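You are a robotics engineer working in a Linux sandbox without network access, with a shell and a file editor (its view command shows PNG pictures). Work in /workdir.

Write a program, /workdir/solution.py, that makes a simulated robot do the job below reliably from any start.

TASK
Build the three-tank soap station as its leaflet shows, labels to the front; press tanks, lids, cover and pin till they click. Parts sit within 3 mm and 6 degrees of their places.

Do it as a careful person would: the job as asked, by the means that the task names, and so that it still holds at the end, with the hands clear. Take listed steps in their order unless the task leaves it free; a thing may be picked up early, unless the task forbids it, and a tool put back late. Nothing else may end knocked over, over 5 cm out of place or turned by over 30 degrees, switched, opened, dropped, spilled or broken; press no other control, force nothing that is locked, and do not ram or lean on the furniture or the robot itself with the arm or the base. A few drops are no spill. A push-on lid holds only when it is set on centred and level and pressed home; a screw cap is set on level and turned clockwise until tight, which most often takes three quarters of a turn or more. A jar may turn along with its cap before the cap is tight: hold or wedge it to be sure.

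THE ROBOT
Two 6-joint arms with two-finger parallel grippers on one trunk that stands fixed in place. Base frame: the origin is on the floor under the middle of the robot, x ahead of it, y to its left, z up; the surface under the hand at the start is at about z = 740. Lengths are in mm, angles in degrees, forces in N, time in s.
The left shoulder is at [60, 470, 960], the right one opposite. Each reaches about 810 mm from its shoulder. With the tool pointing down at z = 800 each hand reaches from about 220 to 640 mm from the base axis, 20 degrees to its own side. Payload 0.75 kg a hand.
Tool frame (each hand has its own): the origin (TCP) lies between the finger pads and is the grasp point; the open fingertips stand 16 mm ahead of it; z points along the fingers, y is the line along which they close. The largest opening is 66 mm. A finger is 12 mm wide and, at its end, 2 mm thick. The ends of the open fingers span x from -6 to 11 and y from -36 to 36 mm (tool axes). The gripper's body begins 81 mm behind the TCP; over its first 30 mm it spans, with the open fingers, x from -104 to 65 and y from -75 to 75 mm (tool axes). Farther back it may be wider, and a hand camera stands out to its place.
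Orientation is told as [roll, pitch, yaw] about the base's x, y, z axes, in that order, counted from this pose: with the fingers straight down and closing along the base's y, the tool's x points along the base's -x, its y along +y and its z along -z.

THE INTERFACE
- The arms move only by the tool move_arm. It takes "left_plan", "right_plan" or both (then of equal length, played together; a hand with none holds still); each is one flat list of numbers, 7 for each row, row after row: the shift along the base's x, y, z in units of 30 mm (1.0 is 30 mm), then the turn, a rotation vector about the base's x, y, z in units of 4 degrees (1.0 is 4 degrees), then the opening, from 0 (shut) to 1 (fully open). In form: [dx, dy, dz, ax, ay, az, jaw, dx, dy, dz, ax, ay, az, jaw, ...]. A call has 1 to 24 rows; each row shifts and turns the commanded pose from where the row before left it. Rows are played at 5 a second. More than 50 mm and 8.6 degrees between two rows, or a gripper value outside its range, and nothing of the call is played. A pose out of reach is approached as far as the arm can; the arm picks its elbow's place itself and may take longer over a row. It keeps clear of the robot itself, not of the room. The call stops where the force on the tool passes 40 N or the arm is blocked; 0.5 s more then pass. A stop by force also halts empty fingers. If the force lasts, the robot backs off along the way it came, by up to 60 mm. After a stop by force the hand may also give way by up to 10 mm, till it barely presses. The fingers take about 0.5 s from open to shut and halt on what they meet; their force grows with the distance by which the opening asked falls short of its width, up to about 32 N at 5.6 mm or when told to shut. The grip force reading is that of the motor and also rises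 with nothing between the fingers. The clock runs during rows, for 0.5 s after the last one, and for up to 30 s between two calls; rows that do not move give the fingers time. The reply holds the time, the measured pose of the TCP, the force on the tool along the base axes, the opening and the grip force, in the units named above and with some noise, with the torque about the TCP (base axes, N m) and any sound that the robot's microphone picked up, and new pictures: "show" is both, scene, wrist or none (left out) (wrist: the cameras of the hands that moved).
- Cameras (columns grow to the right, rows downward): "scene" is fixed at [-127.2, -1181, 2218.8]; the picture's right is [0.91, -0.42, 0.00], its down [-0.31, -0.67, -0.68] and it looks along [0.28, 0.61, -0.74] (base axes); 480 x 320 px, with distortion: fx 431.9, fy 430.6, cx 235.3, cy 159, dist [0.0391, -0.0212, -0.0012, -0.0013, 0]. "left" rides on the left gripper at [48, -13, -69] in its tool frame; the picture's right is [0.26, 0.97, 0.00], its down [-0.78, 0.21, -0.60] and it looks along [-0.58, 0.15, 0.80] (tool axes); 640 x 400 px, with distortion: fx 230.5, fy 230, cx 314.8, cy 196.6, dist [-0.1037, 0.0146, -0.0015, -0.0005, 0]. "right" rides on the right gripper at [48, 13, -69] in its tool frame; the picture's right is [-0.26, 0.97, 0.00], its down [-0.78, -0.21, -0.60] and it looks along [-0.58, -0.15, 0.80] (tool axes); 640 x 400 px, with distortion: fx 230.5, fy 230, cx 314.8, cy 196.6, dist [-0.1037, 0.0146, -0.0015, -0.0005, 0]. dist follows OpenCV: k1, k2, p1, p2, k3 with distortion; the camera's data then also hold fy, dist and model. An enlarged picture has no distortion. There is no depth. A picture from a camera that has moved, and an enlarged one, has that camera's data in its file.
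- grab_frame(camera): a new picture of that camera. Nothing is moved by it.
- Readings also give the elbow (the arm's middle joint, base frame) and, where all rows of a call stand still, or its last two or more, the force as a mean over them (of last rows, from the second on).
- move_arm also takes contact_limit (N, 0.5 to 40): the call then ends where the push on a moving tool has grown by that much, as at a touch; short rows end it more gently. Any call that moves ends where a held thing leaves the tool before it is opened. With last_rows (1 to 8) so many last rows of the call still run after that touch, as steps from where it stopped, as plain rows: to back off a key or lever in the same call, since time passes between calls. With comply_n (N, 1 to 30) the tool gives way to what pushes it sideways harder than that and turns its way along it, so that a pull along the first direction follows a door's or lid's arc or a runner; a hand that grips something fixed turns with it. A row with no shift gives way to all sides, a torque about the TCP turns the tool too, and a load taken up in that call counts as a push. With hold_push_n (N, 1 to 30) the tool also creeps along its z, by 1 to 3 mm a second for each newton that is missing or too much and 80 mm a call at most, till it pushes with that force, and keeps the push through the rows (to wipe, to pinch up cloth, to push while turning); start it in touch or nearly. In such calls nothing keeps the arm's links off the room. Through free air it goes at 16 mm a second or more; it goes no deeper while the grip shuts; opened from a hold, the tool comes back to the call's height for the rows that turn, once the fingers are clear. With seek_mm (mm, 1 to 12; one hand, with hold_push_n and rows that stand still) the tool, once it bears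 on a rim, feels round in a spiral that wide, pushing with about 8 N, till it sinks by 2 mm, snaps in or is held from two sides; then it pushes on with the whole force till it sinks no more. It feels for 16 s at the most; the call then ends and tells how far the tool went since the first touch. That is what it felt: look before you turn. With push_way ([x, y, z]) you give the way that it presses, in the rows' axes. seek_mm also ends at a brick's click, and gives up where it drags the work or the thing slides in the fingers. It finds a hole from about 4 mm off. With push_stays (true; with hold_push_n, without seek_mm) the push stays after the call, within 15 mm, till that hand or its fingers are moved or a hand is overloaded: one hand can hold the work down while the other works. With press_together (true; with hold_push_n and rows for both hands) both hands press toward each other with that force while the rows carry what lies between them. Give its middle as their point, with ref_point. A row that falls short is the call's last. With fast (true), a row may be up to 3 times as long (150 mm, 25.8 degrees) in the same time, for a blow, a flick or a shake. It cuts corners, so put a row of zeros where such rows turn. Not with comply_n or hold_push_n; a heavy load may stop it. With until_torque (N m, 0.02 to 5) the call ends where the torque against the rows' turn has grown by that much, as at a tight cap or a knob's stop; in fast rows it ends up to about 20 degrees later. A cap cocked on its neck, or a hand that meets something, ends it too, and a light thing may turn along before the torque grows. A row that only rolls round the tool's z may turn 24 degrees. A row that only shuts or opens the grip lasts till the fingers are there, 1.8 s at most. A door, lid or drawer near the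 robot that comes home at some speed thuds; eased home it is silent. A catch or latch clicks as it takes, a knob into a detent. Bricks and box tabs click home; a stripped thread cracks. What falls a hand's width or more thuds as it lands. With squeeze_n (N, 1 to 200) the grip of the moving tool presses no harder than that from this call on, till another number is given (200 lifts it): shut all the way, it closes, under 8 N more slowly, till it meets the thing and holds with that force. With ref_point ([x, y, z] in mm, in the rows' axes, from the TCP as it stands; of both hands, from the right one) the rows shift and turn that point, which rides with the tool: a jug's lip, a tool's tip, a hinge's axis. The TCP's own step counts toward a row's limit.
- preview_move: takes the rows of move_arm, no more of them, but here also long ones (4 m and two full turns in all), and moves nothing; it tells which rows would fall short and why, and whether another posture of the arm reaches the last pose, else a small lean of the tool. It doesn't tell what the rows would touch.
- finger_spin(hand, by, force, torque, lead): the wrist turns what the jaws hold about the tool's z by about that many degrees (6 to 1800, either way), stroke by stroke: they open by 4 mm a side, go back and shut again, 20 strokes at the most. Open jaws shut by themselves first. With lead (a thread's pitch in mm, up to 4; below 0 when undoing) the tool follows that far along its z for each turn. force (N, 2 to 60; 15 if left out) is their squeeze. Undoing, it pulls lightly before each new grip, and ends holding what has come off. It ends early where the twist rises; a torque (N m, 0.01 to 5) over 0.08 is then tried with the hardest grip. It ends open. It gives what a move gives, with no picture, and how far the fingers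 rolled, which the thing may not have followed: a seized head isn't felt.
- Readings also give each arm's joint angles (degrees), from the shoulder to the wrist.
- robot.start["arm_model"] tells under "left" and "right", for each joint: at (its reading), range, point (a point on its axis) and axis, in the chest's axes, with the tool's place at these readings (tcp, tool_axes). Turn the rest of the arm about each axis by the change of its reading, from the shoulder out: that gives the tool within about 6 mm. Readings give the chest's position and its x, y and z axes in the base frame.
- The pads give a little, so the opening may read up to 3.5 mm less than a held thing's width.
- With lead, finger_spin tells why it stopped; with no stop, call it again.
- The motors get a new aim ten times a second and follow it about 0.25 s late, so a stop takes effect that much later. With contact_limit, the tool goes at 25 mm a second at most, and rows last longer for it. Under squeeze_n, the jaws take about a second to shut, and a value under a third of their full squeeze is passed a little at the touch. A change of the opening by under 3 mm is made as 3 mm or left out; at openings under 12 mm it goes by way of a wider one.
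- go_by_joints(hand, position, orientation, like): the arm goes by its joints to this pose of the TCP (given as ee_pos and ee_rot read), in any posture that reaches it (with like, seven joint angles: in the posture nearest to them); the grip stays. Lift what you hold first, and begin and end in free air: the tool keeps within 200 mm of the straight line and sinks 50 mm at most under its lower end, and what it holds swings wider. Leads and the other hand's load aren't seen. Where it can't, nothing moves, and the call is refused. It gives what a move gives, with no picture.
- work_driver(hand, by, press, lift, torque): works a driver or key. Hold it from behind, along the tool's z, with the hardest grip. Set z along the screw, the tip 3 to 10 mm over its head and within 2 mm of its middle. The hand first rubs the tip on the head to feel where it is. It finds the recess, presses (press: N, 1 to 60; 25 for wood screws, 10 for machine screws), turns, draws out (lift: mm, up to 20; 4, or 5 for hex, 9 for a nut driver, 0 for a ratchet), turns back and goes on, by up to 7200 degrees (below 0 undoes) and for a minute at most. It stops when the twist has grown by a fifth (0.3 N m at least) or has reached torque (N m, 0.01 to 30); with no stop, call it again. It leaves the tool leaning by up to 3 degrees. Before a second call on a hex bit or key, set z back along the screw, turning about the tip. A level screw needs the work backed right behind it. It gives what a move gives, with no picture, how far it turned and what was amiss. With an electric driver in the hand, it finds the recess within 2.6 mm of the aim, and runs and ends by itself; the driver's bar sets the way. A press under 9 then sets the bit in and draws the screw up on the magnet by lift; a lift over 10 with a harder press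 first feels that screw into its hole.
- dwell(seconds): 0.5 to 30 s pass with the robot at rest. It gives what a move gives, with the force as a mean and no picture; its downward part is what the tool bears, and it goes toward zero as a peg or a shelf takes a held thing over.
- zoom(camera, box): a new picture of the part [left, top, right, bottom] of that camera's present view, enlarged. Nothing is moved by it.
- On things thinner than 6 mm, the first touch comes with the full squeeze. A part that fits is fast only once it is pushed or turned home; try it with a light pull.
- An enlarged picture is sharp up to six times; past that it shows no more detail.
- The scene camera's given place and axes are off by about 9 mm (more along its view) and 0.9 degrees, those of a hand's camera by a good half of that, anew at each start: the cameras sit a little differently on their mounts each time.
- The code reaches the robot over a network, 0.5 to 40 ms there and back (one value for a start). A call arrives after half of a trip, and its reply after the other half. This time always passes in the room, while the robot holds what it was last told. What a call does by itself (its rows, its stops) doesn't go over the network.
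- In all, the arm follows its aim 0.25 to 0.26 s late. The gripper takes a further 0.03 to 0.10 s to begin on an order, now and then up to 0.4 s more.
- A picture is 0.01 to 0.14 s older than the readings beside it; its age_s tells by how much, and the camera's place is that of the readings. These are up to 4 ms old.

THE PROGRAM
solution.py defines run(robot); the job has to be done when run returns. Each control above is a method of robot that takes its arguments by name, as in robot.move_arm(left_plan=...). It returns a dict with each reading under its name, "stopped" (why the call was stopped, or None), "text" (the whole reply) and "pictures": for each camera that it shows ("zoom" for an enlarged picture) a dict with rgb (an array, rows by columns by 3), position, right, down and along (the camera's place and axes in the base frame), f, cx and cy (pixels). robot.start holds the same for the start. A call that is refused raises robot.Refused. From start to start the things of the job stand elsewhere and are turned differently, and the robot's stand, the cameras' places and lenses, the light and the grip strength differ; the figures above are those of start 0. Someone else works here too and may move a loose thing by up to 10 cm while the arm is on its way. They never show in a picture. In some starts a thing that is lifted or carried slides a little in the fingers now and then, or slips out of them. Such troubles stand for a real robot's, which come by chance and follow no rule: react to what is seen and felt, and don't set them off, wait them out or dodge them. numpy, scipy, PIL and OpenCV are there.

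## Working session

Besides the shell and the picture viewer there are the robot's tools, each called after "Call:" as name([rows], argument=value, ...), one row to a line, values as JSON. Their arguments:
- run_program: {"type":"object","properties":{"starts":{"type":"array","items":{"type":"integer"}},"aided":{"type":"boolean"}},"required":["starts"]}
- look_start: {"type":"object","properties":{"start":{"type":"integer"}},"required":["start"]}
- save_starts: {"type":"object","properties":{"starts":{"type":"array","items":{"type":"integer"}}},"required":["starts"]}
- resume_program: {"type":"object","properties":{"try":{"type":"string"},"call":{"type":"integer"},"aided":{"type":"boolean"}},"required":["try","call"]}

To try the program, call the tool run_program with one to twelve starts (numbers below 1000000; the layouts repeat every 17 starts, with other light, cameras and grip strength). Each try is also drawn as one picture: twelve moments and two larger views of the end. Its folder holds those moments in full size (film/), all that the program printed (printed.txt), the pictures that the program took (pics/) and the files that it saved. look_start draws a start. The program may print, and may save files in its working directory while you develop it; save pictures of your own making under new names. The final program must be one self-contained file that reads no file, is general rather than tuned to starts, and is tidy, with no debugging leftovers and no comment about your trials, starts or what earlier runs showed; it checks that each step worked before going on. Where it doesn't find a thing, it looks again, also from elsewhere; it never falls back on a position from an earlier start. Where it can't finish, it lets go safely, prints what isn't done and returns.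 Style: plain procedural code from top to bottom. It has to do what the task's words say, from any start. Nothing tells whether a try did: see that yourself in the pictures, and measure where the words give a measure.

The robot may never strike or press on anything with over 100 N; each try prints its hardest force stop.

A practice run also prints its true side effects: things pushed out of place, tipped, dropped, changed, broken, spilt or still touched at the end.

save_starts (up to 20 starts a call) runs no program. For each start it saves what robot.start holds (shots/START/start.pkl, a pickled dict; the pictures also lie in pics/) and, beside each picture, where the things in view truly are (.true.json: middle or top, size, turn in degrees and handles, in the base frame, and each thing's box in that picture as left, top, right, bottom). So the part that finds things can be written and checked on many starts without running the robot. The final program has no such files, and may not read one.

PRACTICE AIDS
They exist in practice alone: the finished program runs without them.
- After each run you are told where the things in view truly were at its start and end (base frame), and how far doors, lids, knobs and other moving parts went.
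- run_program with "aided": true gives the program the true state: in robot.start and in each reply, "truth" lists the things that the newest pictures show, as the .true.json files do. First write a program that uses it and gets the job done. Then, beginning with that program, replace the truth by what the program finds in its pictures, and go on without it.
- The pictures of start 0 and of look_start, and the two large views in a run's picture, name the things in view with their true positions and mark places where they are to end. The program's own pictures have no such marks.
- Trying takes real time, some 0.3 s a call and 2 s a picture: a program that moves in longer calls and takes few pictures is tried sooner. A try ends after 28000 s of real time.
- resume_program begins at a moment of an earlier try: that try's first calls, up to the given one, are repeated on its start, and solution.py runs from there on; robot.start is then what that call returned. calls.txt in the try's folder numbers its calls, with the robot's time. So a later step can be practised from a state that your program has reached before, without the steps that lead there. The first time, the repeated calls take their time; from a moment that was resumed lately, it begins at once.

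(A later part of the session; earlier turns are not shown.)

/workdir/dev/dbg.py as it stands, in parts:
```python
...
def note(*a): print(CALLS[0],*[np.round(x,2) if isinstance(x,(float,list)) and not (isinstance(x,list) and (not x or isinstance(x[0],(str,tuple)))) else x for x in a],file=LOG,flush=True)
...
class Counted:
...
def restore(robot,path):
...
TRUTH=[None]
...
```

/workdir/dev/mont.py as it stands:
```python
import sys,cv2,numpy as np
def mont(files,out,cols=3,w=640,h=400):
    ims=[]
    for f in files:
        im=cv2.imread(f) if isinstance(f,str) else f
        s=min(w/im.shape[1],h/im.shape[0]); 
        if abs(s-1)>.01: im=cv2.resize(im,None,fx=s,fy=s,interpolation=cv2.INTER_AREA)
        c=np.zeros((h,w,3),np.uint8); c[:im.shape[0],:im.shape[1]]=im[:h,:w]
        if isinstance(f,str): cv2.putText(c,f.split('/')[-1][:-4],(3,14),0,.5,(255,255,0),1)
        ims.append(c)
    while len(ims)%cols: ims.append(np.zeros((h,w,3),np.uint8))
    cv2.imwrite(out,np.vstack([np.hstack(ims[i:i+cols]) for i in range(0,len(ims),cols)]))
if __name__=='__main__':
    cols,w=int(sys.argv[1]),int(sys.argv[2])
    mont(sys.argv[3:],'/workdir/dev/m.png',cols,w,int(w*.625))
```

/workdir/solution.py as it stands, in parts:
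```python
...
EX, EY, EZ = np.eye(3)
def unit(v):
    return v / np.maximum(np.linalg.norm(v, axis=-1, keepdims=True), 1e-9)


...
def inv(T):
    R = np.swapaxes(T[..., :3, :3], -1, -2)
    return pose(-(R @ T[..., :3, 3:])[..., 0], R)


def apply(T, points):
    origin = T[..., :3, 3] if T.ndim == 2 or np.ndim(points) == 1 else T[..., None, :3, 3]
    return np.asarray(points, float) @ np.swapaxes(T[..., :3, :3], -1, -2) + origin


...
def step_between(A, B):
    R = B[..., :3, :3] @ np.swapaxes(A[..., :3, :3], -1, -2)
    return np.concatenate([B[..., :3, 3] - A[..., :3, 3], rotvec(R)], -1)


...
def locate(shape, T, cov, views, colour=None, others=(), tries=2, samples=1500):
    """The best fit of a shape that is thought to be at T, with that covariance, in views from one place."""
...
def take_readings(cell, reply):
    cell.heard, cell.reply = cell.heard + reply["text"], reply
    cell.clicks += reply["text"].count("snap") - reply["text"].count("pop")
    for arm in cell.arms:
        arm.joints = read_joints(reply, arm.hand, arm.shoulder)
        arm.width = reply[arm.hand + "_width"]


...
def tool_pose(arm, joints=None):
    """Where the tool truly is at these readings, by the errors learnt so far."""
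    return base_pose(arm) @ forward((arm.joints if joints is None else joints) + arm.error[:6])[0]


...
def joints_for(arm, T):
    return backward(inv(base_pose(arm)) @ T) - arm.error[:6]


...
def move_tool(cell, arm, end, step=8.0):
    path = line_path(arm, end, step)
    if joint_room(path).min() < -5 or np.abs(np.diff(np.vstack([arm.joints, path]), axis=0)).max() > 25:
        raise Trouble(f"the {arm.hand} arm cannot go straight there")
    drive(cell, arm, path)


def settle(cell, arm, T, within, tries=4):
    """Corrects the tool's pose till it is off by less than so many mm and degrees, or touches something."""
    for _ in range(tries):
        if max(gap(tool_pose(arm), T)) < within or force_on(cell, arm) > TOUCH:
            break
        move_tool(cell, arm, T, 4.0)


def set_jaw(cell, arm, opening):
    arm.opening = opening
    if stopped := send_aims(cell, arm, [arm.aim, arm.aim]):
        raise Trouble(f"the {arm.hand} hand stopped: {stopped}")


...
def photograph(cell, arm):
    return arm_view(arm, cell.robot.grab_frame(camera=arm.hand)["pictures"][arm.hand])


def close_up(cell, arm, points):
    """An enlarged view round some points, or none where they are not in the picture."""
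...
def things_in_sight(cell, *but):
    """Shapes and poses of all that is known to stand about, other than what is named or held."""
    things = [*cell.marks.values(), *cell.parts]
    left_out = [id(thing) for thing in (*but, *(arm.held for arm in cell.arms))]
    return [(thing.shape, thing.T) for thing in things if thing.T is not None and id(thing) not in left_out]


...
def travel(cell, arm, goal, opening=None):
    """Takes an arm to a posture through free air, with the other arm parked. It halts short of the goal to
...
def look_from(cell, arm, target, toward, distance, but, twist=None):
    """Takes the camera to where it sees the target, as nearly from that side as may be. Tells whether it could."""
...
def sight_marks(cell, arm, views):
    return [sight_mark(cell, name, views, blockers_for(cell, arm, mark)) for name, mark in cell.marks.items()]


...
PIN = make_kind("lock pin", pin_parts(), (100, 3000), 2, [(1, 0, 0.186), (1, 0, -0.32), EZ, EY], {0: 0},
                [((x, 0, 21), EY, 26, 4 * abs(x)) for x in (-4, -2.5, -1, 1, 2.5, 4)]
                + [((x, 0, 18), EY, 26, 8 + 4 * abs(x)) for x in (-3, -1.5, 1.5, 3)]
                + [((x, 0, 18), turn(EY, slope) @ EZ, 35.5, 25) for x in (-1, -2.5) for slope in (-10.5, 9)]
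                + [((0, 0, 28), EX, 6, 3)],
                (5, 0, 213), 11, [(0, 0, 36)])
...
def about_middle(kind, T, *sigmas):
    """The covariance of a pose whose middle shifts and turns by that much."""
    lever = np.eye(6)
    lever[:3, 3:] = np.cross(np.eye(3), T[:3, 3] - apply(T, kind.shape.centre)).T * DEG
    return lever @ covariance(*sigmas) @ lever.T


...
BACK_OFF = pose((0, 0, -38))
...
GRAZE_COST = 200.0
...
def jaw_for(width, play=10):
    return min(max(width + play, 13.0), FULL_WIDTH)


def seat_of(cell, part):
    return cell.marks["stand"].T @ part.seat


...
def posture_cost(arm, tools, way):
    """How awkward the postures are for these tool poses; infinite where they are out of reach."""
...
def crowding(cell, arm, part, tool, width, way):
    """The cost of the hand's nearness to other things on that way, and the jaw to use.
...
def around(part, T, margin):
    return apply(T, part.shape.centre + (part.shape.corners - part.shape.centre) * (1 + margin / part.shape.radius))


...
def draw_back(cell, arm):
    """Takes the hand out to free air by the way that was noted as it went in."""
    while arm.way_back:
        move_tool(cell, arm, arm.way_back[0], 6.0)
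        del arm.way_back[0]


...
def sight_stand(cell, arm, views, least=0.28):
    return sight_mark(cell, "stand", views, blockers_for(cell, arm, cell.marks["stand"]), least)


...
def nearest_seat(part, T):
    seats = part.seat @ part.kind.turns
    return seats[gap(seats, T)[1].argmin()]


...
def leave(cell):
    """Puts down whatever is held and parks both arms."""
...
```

```bash
cd /workdir && for r in 034_start38 033_start36 034_start42 033_start34; do echo == $r; awk '/CHECKPOINT lock pin/{f=1} /CHECKPOINT drip pan/{if(f)exit} f' runs/$r/log.txt | grep -v -E " lag | drive | stand | board " | cut -c1-200; ls runs/$r/ck_* | tail -7 | tr '\n' ' '; done; sed -n 40,60p dev/lib.py
```

```text
== 034_start38
1014 CHECKPOINT lock pin
1021 inspect lock pin 2 0.4 67 67 -7 101
1021 plan lock pin [('right', np.float64(26.0), 80, 0)]
1028 take lock pin 0.42 135 [-0.1 -1.   1.   0.  -0.  -0.1]
1028   truth lock pin [-2.8  0.6  1.2] tilt 100.5 100 yaw -0.4 off [ 1. -3.  0.]
1033 at grip [-2.3 -1.6 -1.6 -0.4  0.2 -0.1]
1034 width 25.2 26.0
1035 push 1.0 [-1.4 -1.1 -0.9 -0.2  0.2  0.1] [ 1.3  0.7 -3.2] 25.2
1037 load lock pin 0.32 132 [-0.9  0.1 -1.8  0.1 -0.1 -0.4] 0.35 [-0.4  0.5 -2.5  1.   1.3 -1.3] 
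1037   truth lock pin [-2.3  0.8  0.5] tilt 100.7 100 yaw -0.1 off [ 1. -3.  0.]
1042 load lock pin 0.26 264 [-0.8  0.2 -1.6  0.2  0.5 -0.7] 0.28 [-0.7  0.3 -0.4  1.6  5.9 -0.8] 
1055 load lock pin 0.26 264 [-0.6  0.1 -2.   0.2  0.1 -0.5] 0.27 [-0.5  0.4 -1.7  1.1  3.3 -0.9] 
1058 load lock pin 0.3 264 [-0.5  0.1 -2.   0.2 -0.  -0.5] 0.3 [-0.4  0.3 -1.9  1.2  2.2 -0.8] 
1058   truth lock pin [-0.1 -0.  -0.2] tilt 0.3 2 yaw -6.2 off [ 0.2 -2.9  0. ]
1060 above [ 0.1  0.1 -0.3  0.2  0.3 -0. ]
1061 push 1.5 [-0.  -0.9 -4.4 -0.2  0.7 -0.3] [-0.9 -1.4  6.3] 24.9
1062 push 4.0 [-0.  -1.1 -2.9 -0.   0.6 -0.3] [2.2 1.3 8.7] 24.9
1063 push 2.0 [ 0.1 -0.9 -5.9 -0.2  0.7 -0.4] [ 1.1 -1.3  8.9] 24.9
1064 push 5 [-0.  -1.1 -2.1 -0.2  0.4 -0.4] [1.7 3.4 2.3] 24.9
1065 push 10 [-0.3 -0.8 -0.4 -0.  -0.  -0.3] [-0.3 -0.4 14.5] 24.9
1066 HEARD ['heard: snap', 'stops so far: 1, the hardest at 40 N'] None
1066 push 15 [ 0.1 -1.   2.   0.3 -0.  -0.3] [ 3.3  1.4 15. ] 24.9
1075 seat lock pin 0.39 248 50 [ 0.3 -0.1 -0.5  0.  -0.4  2.1] [-0.3 -0.1  0.2]
1075   truth lock pin [-0.2 -0.2 -0.6] tilt 0.4 1 yaw -3.4 off [-0.1 -2.3  0. ]
1084 nudged [-2.7  0.7 -1.  -0.1  0.1 -0. ] [-6.  -4.8  1.1]
runs/034_start38/ck_0952.pkl runs/034_start38/ck_1014.pkl runs/034_start38/ck_1086.pkl runs/034_start38/ck_1091.pkl runs/034_start38/ck_1094.pkl runs/034_start38/ck_1098.pkl runs/034_start38/ck_1104.pkl == 033_start36
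1054 CHECKPOINT lock pin
1060 inspect lock pin 2 0.51 87 87 -11 82
1060 plan lock pin [('right', np.float64(26.0), 130, 0)]
1065 take lock pin 0.45 153 [ 1.1 -0.5  1.7  0.  -0.  -0.3]
1065   truth lock pin [ 1.5 -0.7  1.4] tilt 82.4 82 yaw -0.1 off [-7.3  2.1  0. ]
1070 at grip [0.2 0.1 0.5 0.1 0.2 0.1]
1071 width 25.0 26.0
1072 push 1.0 [-0.4  0.3 -0.9  0.1  0.1  0.3] [ 3.4  0.4 -4.8] 25.0
1074 load lock pin 0.4 139 [-0.2  0.2 -0.1 -0.1 -0.1  0.1] 0.4 [-0.3  0.4 -0.1 -0.5 -0.8  0.1] 
1074   truth lock pin [ 1.3 -0.3  1.2] tilt 82.2 82 yaw -0.2 off [-7.3  2.1  0. ]
1078 load lock pin 0.32 280 [-0.7  0.   0.6 -0.  -0.8  0. ] 0.33 [-1.4 -0.   1.3  0.5 -4.6 -0.1] 
1078   truth lock pin [ 0.7  0.1 -1.1] tilt 0.8 1 yaw -4.6 off [-7.6  2.2  0. ]
1081 load lock pin 0.36 280 [-0.4  0.1  0.4 -0.1 -0.4  0.2] 0.4 [-0.6  0.1  0.7 -0.2 -1.5  0.1] 
1081   truth lock pin [ 0.5  0.7 -1.7] tilt 0.4 1 yaw -4.6 off [-7.9  2.2  0. ]
1084 above [ 0.2 -0.4 -0.4 -0.1 -0.2  0. ]
1085 push 1.5 [-0.3  0.1 -2.9  0.   0.5 -0. ] [-0.7  1.3  6.1] 25.0
1086 push 2.0 [-0.5  0.4 -3.5 -0.3  0.4  0.1] [-0.3  0.5  9.2] 25.0
1087 push 5 [-0.5  0.3 -2.  -0.1  0.1 -0.2] [-3.5 -6.8  7. ] 25.0
1088 push 10 [-0.5  0.  -0.9 -0.1  0.  -0. ] [-0.5 -0.8 14.3] 25.0
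1089 push 15 [-0.7  0.2  1.1 -0.  -0.   0.1] [ 3.   0.7 16.2] 25.0
1090 HEARD ['heard: snap', 'stops so far: 1, the hardest at 41 N'] None
1090 push 20 [-0.8  0.2  2.  -0.3 -0.4  0.2] [ 3.4  3.1 22.2] 25.0
1099 seat lock pin 0.4 248 53 [-0.3 -0.3 -0.6  0.1  0.3  1.4] [-0.1 -0.   0.1]
1099   truth lock pin [-0.3 -0.4 -0.9] tilt 0.3 1 yaw -2.5 off [-8.4  2.4  0. ]
1109 nudged [-2.4  0.8 -0.9  0.1  0.2  0.3] [-4.7 -7.1  2. ]
runs/033_start36/ck_0991.pkl runs/033_start36/ck_1054.pkl runs/033_start36/ck_1111.pkl runs/033_start36/ck_1116.pkl runs/033_start36/ck_1119.pkl runs/033_start36/ck_1123.pkl runs/033_start36/ck_1131.pkl == 034_start42
921 CHECKPOINT lock pin
929 inspect lock pin 2 0.44 75 75 -6 100
929 plan lock pin [('right', np.float64(26.0), 130, 0)]
936 take lock pin 0.32 130 [-1.  -0.8  1.1  0.2 -0.1  0.7]
936   truth lock pin [-2.9 -1.2  1.2] tilt 100.7 100 yaw -0.8 off [ 1.9 -5.5  0. ]
942 at grip [ 0.1 -0.4  0.8  0.   0.1 -0.3]
943 width 24.6 26.0
944 push 1.0 [-0.7 -0.5 -0.1 -0.1  0.1 -0.1] [ 3.7  2.4 -4.8] 24.6
946 load lock pin 0.38 112 [-1.   0.2 -0.1 -0.   0.6 -0. ] 0.38 [-0.7  0.5 -0.2 -0.3  1.2 -0.3] 
946   truth lock pin [-2.6 -1.1  1.1] tilt 100.0 100 yaw -0.9 off [ 1.9 -5.5  0. ]
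952 load lock pin 0.28 226 [-1.   0.2  0.3 -0.   0.7 -0.2] 0.28 [-1.1  0.2  0.9  0.2  1.2 -0.5] 
952   truth lock pin [-0.2  0.   0.6] tilt 0.9 1 yaw -0.4 off [ 1.7 -5.7  0. ]
957 load lock pin 0.3 228 [-1.   0.2  0.2 -0.1  0.6 -0.1] 0.3 [-1.1  0.1  0.9  0.1  1.  -0.3] 
957   truth lock pin [ 0.3 -0.3 -0.5] tilt 0.3 0 yaw -0.8 off [ 1.6 -5.8  0. ]
958 above [-0.6  0.4 -0.   0.3 -0.2  0.2]
959 push 1.5 [-0.3 -0.  -3.6 -0.1  0.3 -0. ] [-2.4 -0.8  6.3] 24.6
960 push 2.0 [-0.3 -0.2 -4.9 -0.1  0.5  0.1] [-3.1 -1.4  8.1] 24.6
961 push 5 [-0.2 -0.4 -1.5  0.1  0.4 -0.2] [-3.7 -5.3  8.2] 24.6
962 push 10 [-0.3 -0.3 -0.8  0.2  0.3 -0.1] [ 1.3  2.7 15.3] 24.6
963 HEARD ['heard: snap', 'stops so far: 1, the hardest at 46 N'] None
963 push 15 [-0.  -0.2  1.6  0.1 -0.2 -0.1] [-0.6 -4.4 12.4] 24.6
972 seat lock pin 0.3 248 27 [ 0.9  0.4  0.5  0.6 -0.  -0. ] [-0.3 -0.1  0.3]
972   truth lock pin [-0.5  0.1 -0.6] tilt 0.6 4 yaw -1.6 off [ 1.7 -6.1  0. ]
982 nudged [-4.8  2.3 -2.2  0.   0.4  0.4] [-7.  -7.1  0.6]
runs/034_start42/ck_0843.pkl runs/034_start42/ck_0921.pkl runs/034_start42/ck_0984.pkl runs/034_start42/ck_0989.pkl runs/034_start42/ck_0992.pkl runs/034_start42/ck_0996.pkl runs/034_start42/ck_1003.pkl == 033_start34
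947 CHECKPOINT lock pin
954 inspect lock pin 2 0.39 64 64 -15 101
954 plan lock pin [('right', np.float64(26.0), 100, 0)]
960 take lock pin 0.48 128 [-0.4 -0.7  1.6  0.1 -0.   0.1]
960   truth lock pin [ 2.2 -0.   1.8] tilt 100.6 100 yaw 0.5 off [0.8 6.9 0. ]
963 at grip [-0.5 -0.6 -0.6 -0.1 -0.1  0.1]
964 width 24.7 26.0
965 push 1.0 [-1.  -0.1 -0.8 -0.   0.3 -0.1] [ 2.2  1.1 -2.3] 24.7
967 load lock pin 0.43 118 [-0.3  0.   0.3 -0.   0.2 -0. ] 0.43 [-0.4  0.   0.5 -0.4  0.5 -0. ] 
967   truth lock pin [ 2.6 -1.1  1.2] tilt 99.9 100 yaw 0.6 off [0.8 6.9 0. ]
973 load lock pin 0.35 235 [-0.4  0.1  0.9 -0.1  0.9 -0. ] 0.36 [-0.3 -0.   1.4 -0.3  2.2  0.1] 
973   truth lock pin [-0.2 -0.5  0.1] tilt 0.6 0 yaw 2.4 off [0.6 6.7 0. ]
976 load lock pin 0.3 258 [-0.3 -0.   0.8 -0.   0.9  0.1] 0.32 [ 0.2 -0.1  1.3  0.4  3.1  0.6] 
976   truth lock pin [-0.7  0.3 -0.3] tilt 0.4 0 yaw 2.2 off [0.6 6.7 0. ]
977 above [ 0.5 -0.4 -0.2  0.2 -0.1 -0.3]
978 push 1.5 [-0.7 -0.9 -6.1 -0.1  0.4  0.1] [-3.5 -2.6  8.3] 24.7
979 push 4.0 [-0.4 -0.9 -5.9 -0.1  0.6  0.1] [-2.8 -3.1 14.1] 24.7
983 above [-0.1  0.1  0.4 -0.1  0.1 -0. ]
984 push 1.5 [-0.  -0.8 -3.7 -0.1  0.1 -0. ] [-0.5  0.2  6.8] 24.7
985 push 2.0 [ 0.  -0.8 -5.4 -0.2  0.3 -0.1] [-1.6  0.1  8.9] 24.7
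986 push 5 [ 0.2 -0.9 -1.5  0.   0.3 -0.2] [-1.2  0.3  8.4] 24.7
987 push 10 [ 0.  -0.7 -0.9  0.2  0.3 -0.1] [-3.3 -4.4 15.6] 24.7
988 push 15 [ 0.1 -0.9 -0.2  0.  -0.  -0. ] [-3.1 -1.8 16. ] 24.7
989 HEARD ['heard: snap'] None
989 push 20 [ 0.3 -0.7  0.2  0.1 -0.2  0.1] [-0.9 -2.3 22. ] 24.7
998 seat lock pin 0.36 248 43 [1.2 0.2 0.  1.1 0.3 0.3] [-0.7 -0.2  0.6]
998   truth lock pin [-0.5 -0.2 -0.7] tilt 1.1 4 yaw 2.2 off [-0.1  6.6  0. ]
1008 nudged [-3.5  1.6 -0.6 -0.1 -0.1  0.1] [-6.7 -7.   2. ]
runs/033_start34/ck_0871.pkl runs/033_start34/ck_0947.pkl runs/033_start34/ck_1010.pkl runs/033_start34/ck_1015.pkl runs/033_start34/ck_1018.pkl runs/033_start34/ck_1022.pkl runs/033_start34/ck_1030.pkl                 H[np.ix_(ix,ix)]+=J.T@(J*wt[:,None]); g[ix]+=J.T@(wt*miss); tot[i]+=wt.sum(),len(wt)
            for i,o in enumerate(obs):
                pr=o.get('prior',information(10,10,10,5,5,5)); ix=n+6*i+np.arange(6)
                H[np.ix_(ix,ix)]+=pr; g[ix]+=pr@step_between(o['T'],o['T0'])
            H[np.arange(n),np.arange(n)]+=.5; g[:n]+=.5*(np.array([P0[k]-P[k] for k in free])-dp)
            x=np.linalg.solve(H,g); dp+=x[:n]
            for i,o in enumerate(obs): o['T']=stepped(o['T'],x[n+6*i:][:6])
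        for k,d in zip(free,dp): P[k]+=d
    sd=np.sqrt(np.diag(np.linalg.inv(H)))
    if verbose: print(', '.join('%s=%.2f%s'%(k,P[k],'?' if s>.3 else '') for k,s in zip(free,sd))); print('scores',tot[:,0]/np.maximum(tot[:,1],1))
    return P,make_shape(fn(Record(**P)),spacing)
def note(*a): print(*a)
def note_truth(*a): pass
def unpack(run):
    arms,marks,S,truths,data=load(run+'/data.pkl'); A={a.hand:a for a in arms}; out=[]
    for name,t,vs in data:
        out.append((name,t,[Record(rgb=cv2.imdecode(v.jpg,1),K=v.K,size=v.size,arm=A[v.hand],joints=v.joints,cast=getattr(A[v.hand],'cast',{'left':(.05,-.1),'right':(.01,-.13)}[v.hand]),T=camera_pose(A[v.hand],v.joints),cache={}) for v in vs]))
    return marks,S,truths,out
def truths_of(s):
    th={}
    for c in ['scene','left','right']:
```

```bash
cd /workdir && grep -n "^def " solution.py | sed -n 60,200p | cut -c1-110 | tr '\n' ';' | cut -c1-6000; echo; awk '/^def best_hand/,/^def pushing_poses/' solution.py; awk '/^def set_jaw/,/^def [a-z_]*\(/{print}' solution.py | head -30; awk '/^def relax/{f=1} f{print; n++} n>22{exit}' solution.py
```

```text
483:def visible_edges(shape, T, view, others):;509:def sample_gradient(grads, edges, reach):;521:def edge_candidates(edges, reach, colour):;539:def pixel_slopes(edges, world, origin):;548:def match_edges(edges, world, sigma):;557:def pull_of_edges(sets, T, sigma, slop):;570:def fit_pose(shape, T, views, prior, colour, others, reaches, anchor=None):;591:def matched_length(shape, T, views, others):;601:def edge_maps(view, spread, colour):;618:def score_steps(edges, T, steps, spread, colour, most=250):;634:def best_steps(shape, T, view, steps, spread, colour, others, count):;648:def search_pose(shape, T, view, cov, colour, others, tries, samples):;660:def coarseness(shape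, T, cov, view):;668:def locate(shape, T, cov, views, colour=None, others=(), tries=2, samples=1500):;701:def setbacks(cell):;706:def make_arm(start, hand):;720:def take_readings(cell, reply):;728:def force_on(cell, arm):;732:def base_pose(arm):;736:def tool_pose(arm, joints=None):;741:def held_pose(arm):;745:def joints_for(arm, T):;749:def lag_terms(arm, joints):;755:def learn_lag(arm, swing):;767:def aim_by_joints(cell, arm, joints):;778:def aim_anew(cell, arm):;784:def send_aims(cell, arm, aims):;804:def drive(cell, arm, path, torque=None):;822:def relax(cell, arm):;827:def joint_path(start, end):;836:def line_path(arm, end, step):;844:def torque_for(arm, force):;848:def move_tool(cell, arm, end, step=8.0):;855:def settle(cell, arm, T, within, tries=4):;863:def set_jaw(cell, arm, opening):;882:def camera_pose(arm, joints, error=None):;888:def arm_view(arm, picture):;896:def refresh(views):;901:def photograph(cell, arm):;905:def close_up(cell, arm, points):;921:def sensitivity(view, T, on_tool=False):;931:def move_mark(cell, name, T):;939:def learn(cell, H, cov, T, fit):;950:def doubt_mark(cell, name, shift, angle):;955:def sight_fingers(cell, view):;972:def sight_mark(cell, name, views, others, least=0.35):;1011:def hand_points(side, opening):;1019:def arm_clearance(arm, joints, obstacles, opening, load=None, enough=15.0):;1030:def things_in_sight(cell, *but):;1037:def obstacles_of(cell, *but):;1048:def load_points(arm):;1052:def raised(joints, degrees):;1056:def find_route(cell, arm, goal):;1087:def travel(cell, arm, goal, opening=None):;1107:def sphere_directions(count):;1112:def frames_along(z):;1118:def look_from(cell, arm, target, toward, distance, but, twist=None):;1140:def blockers_for(cell, arm, *but):;1148:def sight_marks(cell, arm, views):;1159:def make_grips(shape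, holds):;1174:def rest_pose(shape, down):;1180:def make_kind(name, parts, area, symmetry, downs, steady, holds, seat, depth, press=None):;1232:def make_part(name, kind, colour, y=0):;1240:def make_parts():;1261:def wake(robot):;1275:def search_kit(cell, view):;1285:def find_kit(cell):;1303:def find_stand(cell):;1326:def silhouette(view, things, grow=0):;1338:def board_mask(cell, view):;1346:def finger_mask(view):;1350:def balance_colours(cell, views):;1358:def mark_odd(cell, view):;1370:def likely_places(cell, views, colour, count):;1399:def ways_to_lie(cell, kind, place):;1411:def scaled(view, place, pixels_per_mm):;1417:def same_pose(kind, A, B, shift=6.0, angle=20.0):;1422:def rough_poses(kind, colour, guesses, views, others, reach, count):;1442:def about_middle(kind, T, *sigmas):;1449:def telltale_worth(part, T, view, others):;1462:def weigh_pose(part, T, views, coarse, others):;1481:def weigh_poses(cell, part, place, views, reach, count):;1498:def guess_part(cell, part, place, views):;1510:def misses_near(part, place):;1515:def find_parts(cell, views):;1545:def look_over(cell, arm, y, toward, twist):;1554:def survey(cell):;1571:def look_round(cell, places):;1583:def find_missing(cell):;1603:def lose(part):;1608:def drop_the_vanished(cell, view):;1622:def nearer_arm(cell, place):;1626:def grounded(part, T):;1638:def inspection_views(arm, part):;1652:def inspect(cell, part):;1688:def jaw_for(width, play=10):;1692:def seat_of(cell, part):;1696:def way_to_seat(kind):;1703:def way_to_rest(kind):;1707:def way_from(cell, part):;1714:def passes(tools, way):;1719:def posture_cost(arm, tools, way):;1732:def crowding(cell, arm, part, tool, width, way):;1753:def room_map(cell, part):;1763:def relay_poses(cell, part, each=7, taboo=()):;1787:def cheapest_chain(costs):;1805:def cheapest_way_out(costs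):;1814:def view_cost(cell, arm, tools):;1822:def hold_costs(cell, part, tools, ways):;1842:def search_moves(cell, part, relays, choose):;1872:def plan_moves(cell, part):;1877:def is_tight(cell, part, move):;1883:def loose_near(cell, part, places):;1892:def plan_removal(cell, other, places, margin):;1899:def plan_clearing(cell, part):;1913:def plan_thinning(cell, part):;1923:def easiest_grip(cell, part, T):;1934:def fingertip_poses(point):;1943:def best_hand(cell, part, tools, way):;1957:def pushing_poses(part, way):;1968:def plan_nudge(cell, part):;1996:def around(part, T, margin):;2000:def still_holds(arm):;2004:def sight_load(cell, arm, views):;2034:def take(cell, part, move):;2073:def draw_back(cell, arm):;2080:def release(cell, arm):;2088:def suits(cell, arm, tool, way):;2095:def put_down(cell, arm, T):;2113:def set_aside(cell, arm):;2132:def outline_station(cell):;2139:def sight_stand(cell, arm, views, least=0.28):;2143:def stand_in_view(cell, arm, view):;2148:def aim_at_seat(cell, arm, seat, stand_known):;2162:def push(cell, arm, tool, way, force):;2171:def slide(cell, arm, tool, way):;2182:def feel_in(cell, arm, tool, depth):;2197:def snapped(cell):;2201:def press_home(cell, arm, tool, full):;2216:def insert(cell, arm, seat, stand_known=False):;2254:def bring_fingertips(cell, arm, tool, height):;

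def best_hand(cell, part, tools, way):
    """The arm and the one of these tool poses that go the way most easily with shut fingers, if any does."""
    best, choice = np.inf, None
    for arm in cell.arms:
        swing = np.abs(joints_for(arm, tools) - arm.joints).sum(1)
        costs = posture_cost(arm, tools, way) + 60 * (1 + tools[:, 2, 2]) + 0.05 * swing
        for i in np.argsort(costs)[:90]:
            if costs[i] < best:
                extra = crowding(cell, arm, part, tools[i], 0, way)[0]
                if extra < GRAZE_COST and costs[i] + extra < best:
                    best, choice = costs[i] + extra, (arm, tools[i])
    return choice


def pushing_poses(part, way):
def set_jaw(cell, arm, opening):
def relax(cell, arm):
    """Takes the push off the tool, leaving it where it is."""
    drive(cell, arm, [arm.joints], np.zeros(6))


def joint_path(start, end):
    """Rows from one posture to another, slowing toward the end."""
    poses = forward(np.linspace(start, end, 9))[0]
    distance, angle = gap(poses[:-1], poses[1:])
    count = int(max(distance.max() / 36, angle.max() / 7) * 8) + 1
    shares = np.r_[np.arange(1, count), count - 0.4, count - 0.1, count] / count
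    return start + np.outer(shares, end - start)


def line_path(arm, end, step):
    """Rows that take the tool straight to a pose, so many mm at a time."""
    start = tool_pose(arm)
    distance, angle = gap(start, end)
    count = int(max(distance / step, angle * 4 / step)) + 1
    return joints_for(arm, stepped(start, np.outer(np.arange(1, count + 1) / count, step_between(start, end))))


def torque_for(arm, force):
```

```bash
cd /workdir && python3 - <<'E'
import re
s=open('solution.py').read()
for n in ['set_jaw','jaw_for','settle','move_tool','look_from','make_grips','crowding','locate','about_middle','close_up','fingertip_poses','posture_cost']:
    m=re.search(r'^def %s\(.*?(?=^\S)'%n,s.replace('def %s('%n,'def %s('%n),re.S|re.M)
    i=s.index('def %s('%n); j=s.index('\n\n\n',i); print(s[i:j]); print()
E
cat dev/build.py
```

```text
def set_jaw(cell, arm, opening):
    arm.opening = opening
    if stopped := send_aims(cell, arm, [arm.aim, arm.aim]):
        raise Trouble(f"the {arm.hand} hand stopped: {stopped}")

def jaw_for(width, play=10):
    return min(max(width + play, 13.0), FULL_WIDTH)

def settle(cell, arm, T, within, tries=4):
    """Corrects the tool's pose till it is off by less than so many mm and degrees, or touches something."""
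    for _ in range(tries):
        if max(gap(tool_pose(arm), T)) < within or force_on(cell, arm) > TOUCH:
            break
        move_tool(cell, arm, T, 4.0)

def move_tool(cell, arm, end, step=8.0):
    path = line_path(arm, end, step)
    if joint_room(path).min() < -5 or np.abs(np.diff(np.vstack([arm.joints, path]), axis=0)).max() > 25:
        raise Trouble(f"the {arm.hand} arm cannot go straight there")
    drive(cell, arm, path)

def look_from(cell, arm, target, toward, distance, but, twist=None):
    """Takes the camera to where it sees the target, as nearly from that side as may be. Tells whether it could."""
    sides = sphere_directions(300)
    sides = sides[(sides @ unit(np.array(toward, float)) > 0.6) & (sides[:, 2] > 0.1)]
    blockers = [thing for thing in things_in_sight(cell, *but) if thing[0] is not BOARD]
    for shape, T in blockers:
        sides = sides[~ray_hits(shape, apply(inv(T), target), apply(inv(T), target + distance * sides))]
    sides = np.repeat(sides, 12, axis=0)
    R = frames_along(-sides) @ turn(EZ, 30.0 * np.arange(len(sides))) @ turn(EX, -22)
    joints = joints_for(arm, pose(target + distance * sides, R) @ inv(stepped(arm.camera, arm.error[12:])))
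    cost = 150 * np.arccos(np.clip(sides @ unit(np.array(toward, float)), -1, 1))
    cost += 0.12 * np.abs(joints - arm.joints)[:, 3:].sum(1) if twist is None else np.abs(joints[:, 5] - twist) / 3
    order = [i for i in np.argsort(cost) if joint_room(joints[i]) > 3 and joints[i, 2] > 34]
    for first in range(0, len(order), 20):
        batch = joints[order[first:first + 20]]
        free = arm_clearance(arm, batch, obstacles_of(cell), FULL_WIDTH, load_points(arm), 25.0) > 22
        if free.any():
            travel(cell, arm, batch[free][0], FULL_WIDTH if arm.held is None else None)
            return True
    return False

def make_grips(shape, holds):
    """Tool poses in the part's frame: each hold (point, closing line, width, cost) from all round."""
    frames, widths, costs = [], [], []
    for point, line, width, cost in holds:
        for y in (np.array(line, float), -np.array(line, float)):
            z = turn(y, np.arange(0, 360, 10 if width > 3 else 5)) @ (np.cross(EY, y) if y[2] else -EZ)
            R = np.stack([np.cross(y, z), np.broadcast_to(y, z.shape), z], -1)
            T = pose(point - R @ PAD, R)
            free = clearance(apply(T, hand_points(0, width + 2)[0]), 0.0, [(shape, np.eye(4))]) > 0.3
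            frames += list(T[free])
            widths += [width] * free.sum()
            costs += [cost] * free.sum()
    return Record(T=np.array(frames), width=np.array(widths, float), cost=np.array(costs, float))

def crowding(cell, arm, part, tool, width, way):
    """The cost of the hand's nearness to other things on that way, and the jaw to use.
    It is infinite at a touch, save that the fingers may graze table or board at a high cost."""
    poses = passes(tool, way)
    poses = np.concatenate([poses, stepped(poses[:-1], step_between(poses[:-1], poses[1:]) / 2)])
    joints, obstacles, shut = joints_for(arm, poses), obstacles_of(cell, part), np.inf
    for play, extra in ((10, 0), (5, NARROW_COST)):
        jaw = jaw_for(width, play)
        free = arm_clearance(arm, joints, obstacles, jaw).min()
        if free > -5 and shut == np.inf:
            shut = arm_clearance(arm, joints, obstacles, max(width - 1, 0)).min()
        free = min(free, shut)
        if free >= 0.8:
            return extra + 50 / (free + 0.5), jaw
        if free < -5:
            break
    loose = [thing for thing in obstacles if thing[0] is not ROOM and thing[0] is not BOARD]
    grazes = free > -2.3 and all(arm_clearance(arm, joints, loose, w).min() > 0.8 for w in (jaw, max(width - 1, 0)))
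    return GRAZE_COST + 100 * (0.8 - free) if grazes else np.inf, jaw

def locate(shape, T, cov, views, colour=None, others=(), tries=2, samples=1500):
    """The best fit of a shape that is thought to be at T, with that covariance, in views from one place."""
    prior, fits = np.linalg.inv(cov), []
    coarse = coarseness(shape, T, cov, views[0])
    for guess in [T] + search_pose(shape, T, halved(views[0], coarse), cov, colour, others, tries, samples):
        steps = [halved(views[0], k) for k in range(coarse, 0, -1)]
        if len(views) > 1:
            closer = int(np.log2(views[-1].K[0, 0] / views[0].K[0, 0]))
            steps += [views[0]] + [halved(views[-1], k) for k in range(closer - 1, 0, -1)]
        for view in steps:
            guess = fit_pose(shape, guess, [view], prior, colour, others, (6, 4), T).matched
        fit = fit_pose(shape, guess, views, prior, colour, others, (7, 4) if steps else (9, 6, 4), T)
        step = step_between(T, fit.T)
        fit.merit, fit.cov = fit.score - 0.003 * step @ prior @ step, np.linalg.inv(fit.info + prior)
        fits.append(fit)
    return max(fits, key=lambda fit: fit.merit)

def about_middle(kind, T, *sigmas):
    """The covariance of a pose whose middle shifts and turns by that much."""
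    lever = np.eye(6)
    lever[:3, 3:] = np.cross(np.eye(3), T[:3, 3] - apply(T, kind.shape.centre)).T * DEG
    return lever @ covariance(*sigmas) @ lever.T

def close_up(cell, arm, points):
    """An enlarged view round some points, or none where they are not in the picture."""
    lens, local = arm.lens, apply(inv(camera_pose(arm, arm.joints)), points)
    flat = np.clip(local[:, :2] / np.maximum(local[:, 2:], 10), -1.6, 1.6)
    r2 = np.sum(flat ** 2, 1, keepdims=True)
    pixels = flat * (1 + lens["dist"][0] * r2 + lens["dist"][1] * r2 ** 2) * lens["f"] + [lens["cx"], lens["cy"]]
    size = np.array(np.shape(lens["rgb"])[1::-1])
    low, high = np.clip(pixels.min(0), 0, size), np.clip(pixels.max(0), 0, size)
    if np.any(high - low < 3):
        return []
    extent = size * np.clip(np.max((high - low + 24) / size), 110 / size[0], 0.8)
    corner = np.clip((low + high - extent) / 2, 0, size - extent)
    reply = cell.robot.zoom(camera=arm.hand, box=np.r_[corner, corner + extent].astype(int).tolist())
    return [arm_view(arm, reply["pictures"]["zoom"])]

def fingertip_poses(point):
    """Tool poses from all round that have the lower corner of the shut fingertips at a point."""
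    ways = sphere_directions(160)
    R = (frames_along(-ways[ways[:, 2] > 0.55])[:, None] @ turn(EZ, np.arange(0, 360, 30))).reshape(-1, 3, 3)
    tips = np.array([(-2, 0, 16), (8.1, 0, 16)]) @ R.transpose(0, 2, 1)
    lower = 0.5 + np.clip((tips[:, 0, 2] - tips[:, 1, 2]) / 3, -0.5, 0.5)[:, None]
    return pose(point - (1 - lower) * tips[:, 0] - lower * tips[:, 1], R)

def posture_cost(arm, tools, way):
    """How awkward the postures are for these tool poses; infinite where they are out of reach."""
    cost = np.full(tools.shape[:-2], np.inf)
    wrist = tools[..., :3, 3] - HAND * tools[..., :3, 2]
    near = (np.linalg.norm(wrist - arm.shoulder, axis=-1) < 612) & (wrist[..., 2] > TABLE_Z + 45)
    joints = joints_for(arm, passes(tools[near], way))
    room, swing = joint_room(joints).min(0), np.ptp(joints, axis=0).max(-1)
    stretch = np.sum(np.maximum([50, 34] - joints[..., [2, 4]].min(0), 0) ** 2, -1)
    awkward = 60 / (np.maximum(room, 0) + 1) + 0.3 * stretch + 0.2 * swing
    cost[near] = np.where((room > 1.5) & (swing < 45), awkward, np.inf)
    return cost

import glob,sys,re
src=''.join(open(f).read() for f in sorted(glob.glob('/workdir/src/*.py')))
if len(sys.argv)>1: src+='\n\nimport pickle\nRESUME=None;LAST=99\nnp.set_printoptions(precision=1,suppress=True,linewidth=170)\n'+'\n'.join(f if '=' in f else open(f).read() for f in sys.argv[1:])
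else: src=''.join(l for l in src.splitlines(True) if not re.match(r'\s*(note\(|note_truth\(|checkpoint\(|if "heard" in reply)',l))
open('/workdir/solution.py','w').write(src); compile(src,'s','exec'); print(len(src.splitlines()),'lines')
```

```bash
cd /workdir && cp -r src src_bak_039 && cat dev/ed.py && sed -n 1714,1718p solution.py && grep -n "^BACK_OFF\|^PAD\|^TOUCH" solution.py && cat > dev/t_pin.py <<'E'
def pin_views(cell,pin,tag):
    stand=cell.marks['stand']; target=apply(seat_of(cell,pin),pin.shape.centre)
    for toward in ((-1,0.3,0.75),(-0.5,0.1,1),(-0.3,0.6,0.8)):
        arm=cell.arms[1]
        side=stand.T[:3,:3]@np.multiply(toward,(1,arm.side,1))
        if not look_from(cell,arm,target,side,150,[stand,*cell.parts]): note('no view',toward); continue
        views=[photograph(cell,arm)]+close_up(cell,arm,around(pin,seat_of(cell,pin),38))
        seen=sight_stand(cell,arm,views)
        if seen is None: note('no stand'); continue
        T=seen@nearest_seat(pin,inv(stand.T)@pin.T)
        for sig in ((2,2,2),(3,3,8)):
            fit=locate(pin.shape,T,about_middle(pin.kind,T,1.5,1.5,2.5,*sig),views,pin.tint,things_in_sight(cell,pin))
            note('PINFIT',tag,unit(views[0].T[:3,3]-target),sig,round(fit.score,2),step_between(T,fit.T),np.sqrt(np.diag(fit.cov))[3:])
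        note('TRUTH',[(t['name'],t['centre'],t['yaw'],t['tilt']) for t in TRUTH[0] if t['name'] in('lock pin','top cover')])

def square_pin(cell,pin):
    tools=(pin.T@PIN.turns[:,None]@PIN.grips.T[PIN.grips.width==6]).reshape(-1,4,4)
    way=np.array([20*EZ,0*EZ])
    best,choice=np.inf,None
    for arm in cell.arms:
        costs=posture_cost(arm,tools,way)+60*(1+tools[:,2,2])+0.05*np.abs(joints_for(arm,tools)-arm.joints).sum(1)
        for i in np.argsort(costs)[:90]:
            if costs[i]<best:
                extra=crowding(cell,arm,pin,tools[i],6,way)[0]
                if extra<GRAZE_COST and costs[i]+extra<best: best,choice=costs[i]+extra,(arm,tools[i])
    arm,on_pin=choice[0],inv(pin.T)@choice[1]
    note('square',arm.hand,best,choice[1][:3,2])
    travel(cell,arm,joints_for(arm,choice[1]@BACK_OFF),jaw_for(20))
    sight_marks(cell,arm,[photograph(cell,arm)])
    tool=pin.T@on_pin
    arm.way_back=[tool@BACK_OFF]
    move_tool(cell,arm,tool,5.0)
    settle(cell,arm,tool,1.0,3)
    cell.heard=''
    set_jaw(cell,arm,0.0)
    note('width',arm.width,step_between(tool,tool_pose(arm)),cell.heard)
    close_up(cell,arm,around(pin,pin.T,20))
    note('TRUTH',[(t['name'],t['centre'],t['yaw'],t['tilt']) for t in TRUTH[0] if t['name'] in('lock pin','top cover')])
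    set_jaw(cell,arm,jaw_for(20))
    draw_back(cell,arm)

def run(robot):
    robot=Counted(robot); cell=restore(robot,RESUME); pin=cell.parts[-1]
    take_readings(cell,robot.start)
    pin_views(cell,pin,'before')
    square_pin(cell,pin)
    pin_views(cell,pin,'after')
    leave(cell)
E
sed -n '/^def take_readings/,/^def force_on/p' solution.py; grep -n "CHECKPOINT" runs/034_start38/log.txt | tail -7; python3 dev/build.py dev/dbg.py dev/t_pin.py "RESUME='/workdir/runs/034_start38/ck_1086.pkl'"
```

```text
def sub(f,a,b):
    f='/workdir/src/'+f.replace('.py','')+'.py'; s=open(f).read(); assert a in s,(f,a); open(f,'w').write(s.replace(a,b))
def func(f,name,text):
    import re
    f='/workdir/src/'+f.replace('.py','')+'.py'; s=open(f).read(); a=s.index('def '+name+'('); m=re.search(r'\n\n\n',s[a:]); b=a+m.start() if m else len(s.rstrip('\n'))
    open(f,'w').write(s[:a]+text.strip('\n')+s[b:] if text else s[:a-3]+s[b:])
def passes(tools, way):
    """The tool's poses on the way of a part, and backed off from its end."""
    return np.stack([shifted(tools, shift) for shift in way] + [tools @ BACK_OFF])


692:TOUCH = 16.0                                                  # N; less may be the joints' friction
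1156:PAD = np.array([3.0, 0, 11])        # the middle of the pads' hold, in the tool's frame
1680:BACK_OFF = pose((0, 0, -38))
def take_readings(cell, reply):
    cell.heard, cell.reply = cell.heard + reply["text"], reply
    cell.clicks += reply["text"].count("snap") - reply["text"].count("pop")
    for arm in cell.arms:
        arm.joints = read_joints(reply, arm.hand, arm.shoulder)
        arm.width = reply[arm.hand + "_width"]


def force_on(cell, arm):
1524:952 CHECKPOINT top cover
1614:1014 CHECKPOINT lock pin
1720:1086 CHECKPOINT drip pan
1728:1091 CHECKPOINT orange push plate
1734:1094 CHECKPOINT green push plate
1742:1098 CHECKPOINT blue push plate
1754:1104 CHECKPOINT end
2655 lines
```

Call:
resume_program(try="034_start38", call=1086, aided=true)

```text
start 38: the program ran to its end; ended at 1739 s after 39 calls; force stops 1, the hardest at 40 N; side effects: none; picture: runs/040_start38/film.png
truly, at the start (base frame, mm): drip pan middle [559.0, 140.0, 758.0], turned -90.0 degrees; pump unit middle [345.0, 205.0, 778.0], turned -90.0 degrees; green push plate middle [472.0, 36.0, 760.0], turned 126.0 degrees; pump unit middle [345.0, 130.0, 778.0], turned -90.0 degrees; orange push plate middle [474.0, 168.0, 768.0], turned 82.0 degrees; pump unit middle [407.0, 138.0, 776.0], turned -59.0 degrees; blue push plate middle [401.0, 289.0, 750.0], turned 75.0 degrees; soap tank middle [590.0, -520.0, 799.0], turned -90.0 degrees; soap lid middle [475.0, -430.0, 758.0], turned -90.0 degrees; lotion tank middle [575.0, -315.0, 773.0], turned -58.0 degrees; lotion lid middle [468.0, -500.0, 758.0], turned 12.0 degrees; gel tank middle [590.0, -430.0, 799.0], turned -90.0 degrees; gel lid middle [299.0, -148.0, 755.0], turned 100.0 degrees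; top cover middle [370.0, -456.0, 772.0], turned -78.0 degrees; lock pin middle [375.0, -209.0, 756.0], turned 45.0 degrees; tank stand middle [495.0, -150.0, 850.0], turned -90.0 degrees
truly, at the end (base frame, mm): drip pan middle [480.0, -150.0, 768.0], turned -90.0 degrees; pump unit middle [500.0, -90.0, 822.0], turned -136.0 degrees; green push plate middle [463.0, -91.0, 818.0], turned -90.0 degrees; pump unit middle [500.0, -150.0, 822.0], turned -171.0 degrees; orange push plate middle [463.0, -150.0, 818.0], turned -90.0 degrees; pump unit middle [500.0, -210.0, 822.0], turned -118.0 degrees; blue push plate middle [463.0, -210.0, 818.0], turned -90.0 degrees; soap tank middle [500.0, -90.0, 881.0], turned -90.0 degrees; soap lid middle [500.0, -90.0, 933.0], turned -90.0 degrees; lotion tank middle [500.0, -150.0, 881.0], turned -89.0 degrees; lotion lid middle [500.0, -150.0, 933.0], turned -90.0 degrees; gel tank middle [500.0, -210.0, 881.0], turned -90.0 degrees; gel lid middle [500.0, -210.0, 933.0], turned 90.0 degrees; top cover middle [500.0, -150.0, 956.0], turned -90.0 degrees; lock pin middle [500.0, -150.0, 981.0], turned 90.0 degrees
```

```bash
cd /workdir && grep -v -E " lag | drive " runs/040_start38/log.txt | cut -c1-220; ls runs/040_start38/pics | grep png | tr '\n' ' '
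```

```text
1091 stand right 0.44 1693 [ 0.3 -0.3  0.1 -0.  -0.1 -0. ] [2.1 2.1 0.5 0.1 0.1 0.6]
1091 PINFIT before [-0.8 -0.2  0.6] (2, 2, 2) 0.41 [ 0.4 -0.1 -0.5  0.  -0.7  2. ] [1.  1.5 1.6]
1091 PINFIT before [-0.8 -0.2  0.6] (3, 3, 8) 0.47 [ 0.5  0.1 -0.3  0.7 -1.3  4.8] [1.1 1.7 2.4]
1091 TRUTH [('top cover', [500.0, -150.0, 956.0], -90.0, 0), ('lock pin', [500.0, -150.0, 981.0], 95.0, 1)]
1095 stand right 0.41 2198 [-0.4  0.5  0.2 -0.   0.1 -0.2] [0.8 0.7 0.5 0.1 0.1 0.1]
1095 PINFIT before [-0.5  0.   0.9] (2, 2, 2) 0.46 [-0.2 -0.  -0.3 -0.1  1.   2.6] [1.1 1.2 1.3]
1095 PINFIT before [-0.5  0.   0.9] (3, 3, 8) 0.47 [-0.4  0.2 -0.2  0.5  1.4  4.7] [1.2 1.4 1.8]
1095 TRUTH [('top cover', [500.0, -150.0, 956.0], -90.0, 0), ('lock pin', [500.0, -150.0, 981.0], 95.0, 1)]
1099 stand right 0.44 1381 [-0.2  0.5  0.6  0.1  0.   0. ] [0.6 0.5 0.5 0.1 0.1 0.1]
1099 PINFIT before [-0.4 -0.6  0.7] (2, 2, 2) 0.39 [-0.6 -0.5  0.4 -0.2  1.   2.4] [1.4 1.1 1. ]
1099 PINFIT before [-0.4 -0.6  0.7] (3, 3, 8) 0.39 [-0.5 -0.1  0.  -0.1  1.2  3.3] [1.6 1.2 1.2]
1099 TRUTH [('top cover', [500.0, -150.0, 956.0], -90.0, 0), ('lock pin', [500.0, -150.0, 981.0], 95.0, 1)]
1099 square right 15.35 [ 0.   0.3 -0.9]
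1103 stand right 0.66 187 [-0.2  0.5  0.3  0.1 -0.  -0.1] [0.5 0.5 0.5 0.1 0.1 0.1]
1103 board right 0.53 289 [-0.3 -0.9 -0.5 -0.1  0.1 -0. ] [0.7 0.7 0.5 0.1 0.1 0.1]
1107 width 4.8 [ 0.3  0.   0.5 -0.1 -0.3 -0.1] time_s: 1713.8
left_ee_pos: [325.0, 526.7, 1116.6]
left_ee_rot: [-0.1, -15.3, 11.5]
left_contact_force: [0.5, 0.6, 0.5]
left_mean force: [0.72, 0.01, 0.1]
left_moment: [-0.01, -0.02, 0.03]
left_width: 66.0
left_gripper_force: 0.1
left_joint angles: [-12.3, -25.8, 0.0, 105.6, 0.3, 85.0, -0.8]
left_elbow: [-14.9, 454.0, 1256.0]
right_ee_pos: [498.9, -148.0, 1002.6]
right_ee_rot: [-2.8, -19.2, 90.8]
right_contact_force: [4.6, 3.7, -0.7]
right_mean force: [3.92, 2.35, -1.51]
right_moment: [0.06, 0.03, 0.06]
right_width: 4.8
right_gripper_force: 33.5
right_joint angles: [30.8, 29.7, 0.0, 60.2, 15.4, 78.1, -61.2]
right_elbow: [232.1, -367.1, 1191.0]
right joints allow a turn about the tool's z of: [230.0, -110.0]
chest position: [0.5, -0.1, 960.0]
chest axes: [[1.0, 0.0, -0.0002], [0.0, 1.0, 0.0], [0.0002, 0.0, 1.0]]
stops so far: 1, the hardest at 40 N
1108 TRUTH [('top cover', [500.0, -150.0, 956.0], -90.0, 0), ('lock pin', [500.0, -150.0, 981.0], 90.0, 1)]
1115 stand right 0.35 1628 [-0.1  0.2 -0.3  0.1 -0.  -0. ] [0.5 0.6 0.5 0.1 0.1 0.1]
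1115 PINFIT after [-0.8 -0.2  0.6] (2, 2, 2) 0.38 [ 0.4  0.4 -0.   0.8 -0.7  0.3] [1.  1.6 1.7]
1115 PINFIT after [-0.8 -0.2  0.6] (3, 3, 8) 0.37 [ 0.5  0.6  0.   1.3 -1.1  1.7] [1.2 1.9 2.9]
1115 TRUTH [('top cover', [500.0, -150.0, 956.0], -90.0, 0), ('lock pin', [500.0, -150.0, 981.0], 90.0, 1)]
1119 stand right 0.48 863 [ 0.5  0.2  0.4 -0.1  0.  -0. ] [0.6 0.5 0.5 0.1 0.1 0.1]
1119 PINFIT after [-0.5  0.   0.9] (2, 2, 2) 0.48 [-0.3  0.3 -0.3  0.7  0.4  0.2] [1.1 1.2 1.3]
1119 PINFIT after [-0.5  0.   0.9] (3, 3, 8) 0.48 [-0.3  0.3 -0.3  0.9  0.5  0.4] [1.2 1.3 1.8]
1119 TRUTH [('top cover', [500.0, -150.0, 956.0], -90.0, 0), ('lock pin', [500.0, -150.0, 981.0], 90.0, 1)]
1123 stand right 0.41 821 [ 0.1  0.4  1.5  0.2 -0.1  0. ] [0.6 0.5 0.5 0.1 0.1 0.1]
1123 PINFIT after [-0.2 -0.5  0.8] (2, 2, 2) 0.33 [ 0.2  0.4 -0.7  0.6 -0.5 -1.2] [1.7 0.9 0.9]
1123 PINFIT after [-0.2 -0.5  0.8] (3, 3, 8) 0.34 [ 0.3  0.6 -0.6  1.3 -0.6 -1.4] [2. 1. 1.]
1123 TRUTH [('top cover', [500.0, -150.0, 956.0], -90.0, 0), ('lock pin', [500.0, -150.0, 981.0], 90.0, 1)]
1154_right.png 1155_zoom.png 1158_right.png 1159_zoom.png 1162_right.png 1163_zoom.png 1167_right.png 1172_zoom.png 1178_right.png 1179_zoom.png 1182_right.png 1183_zoom.png 1186_right.png 1187_zoom.png 
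```

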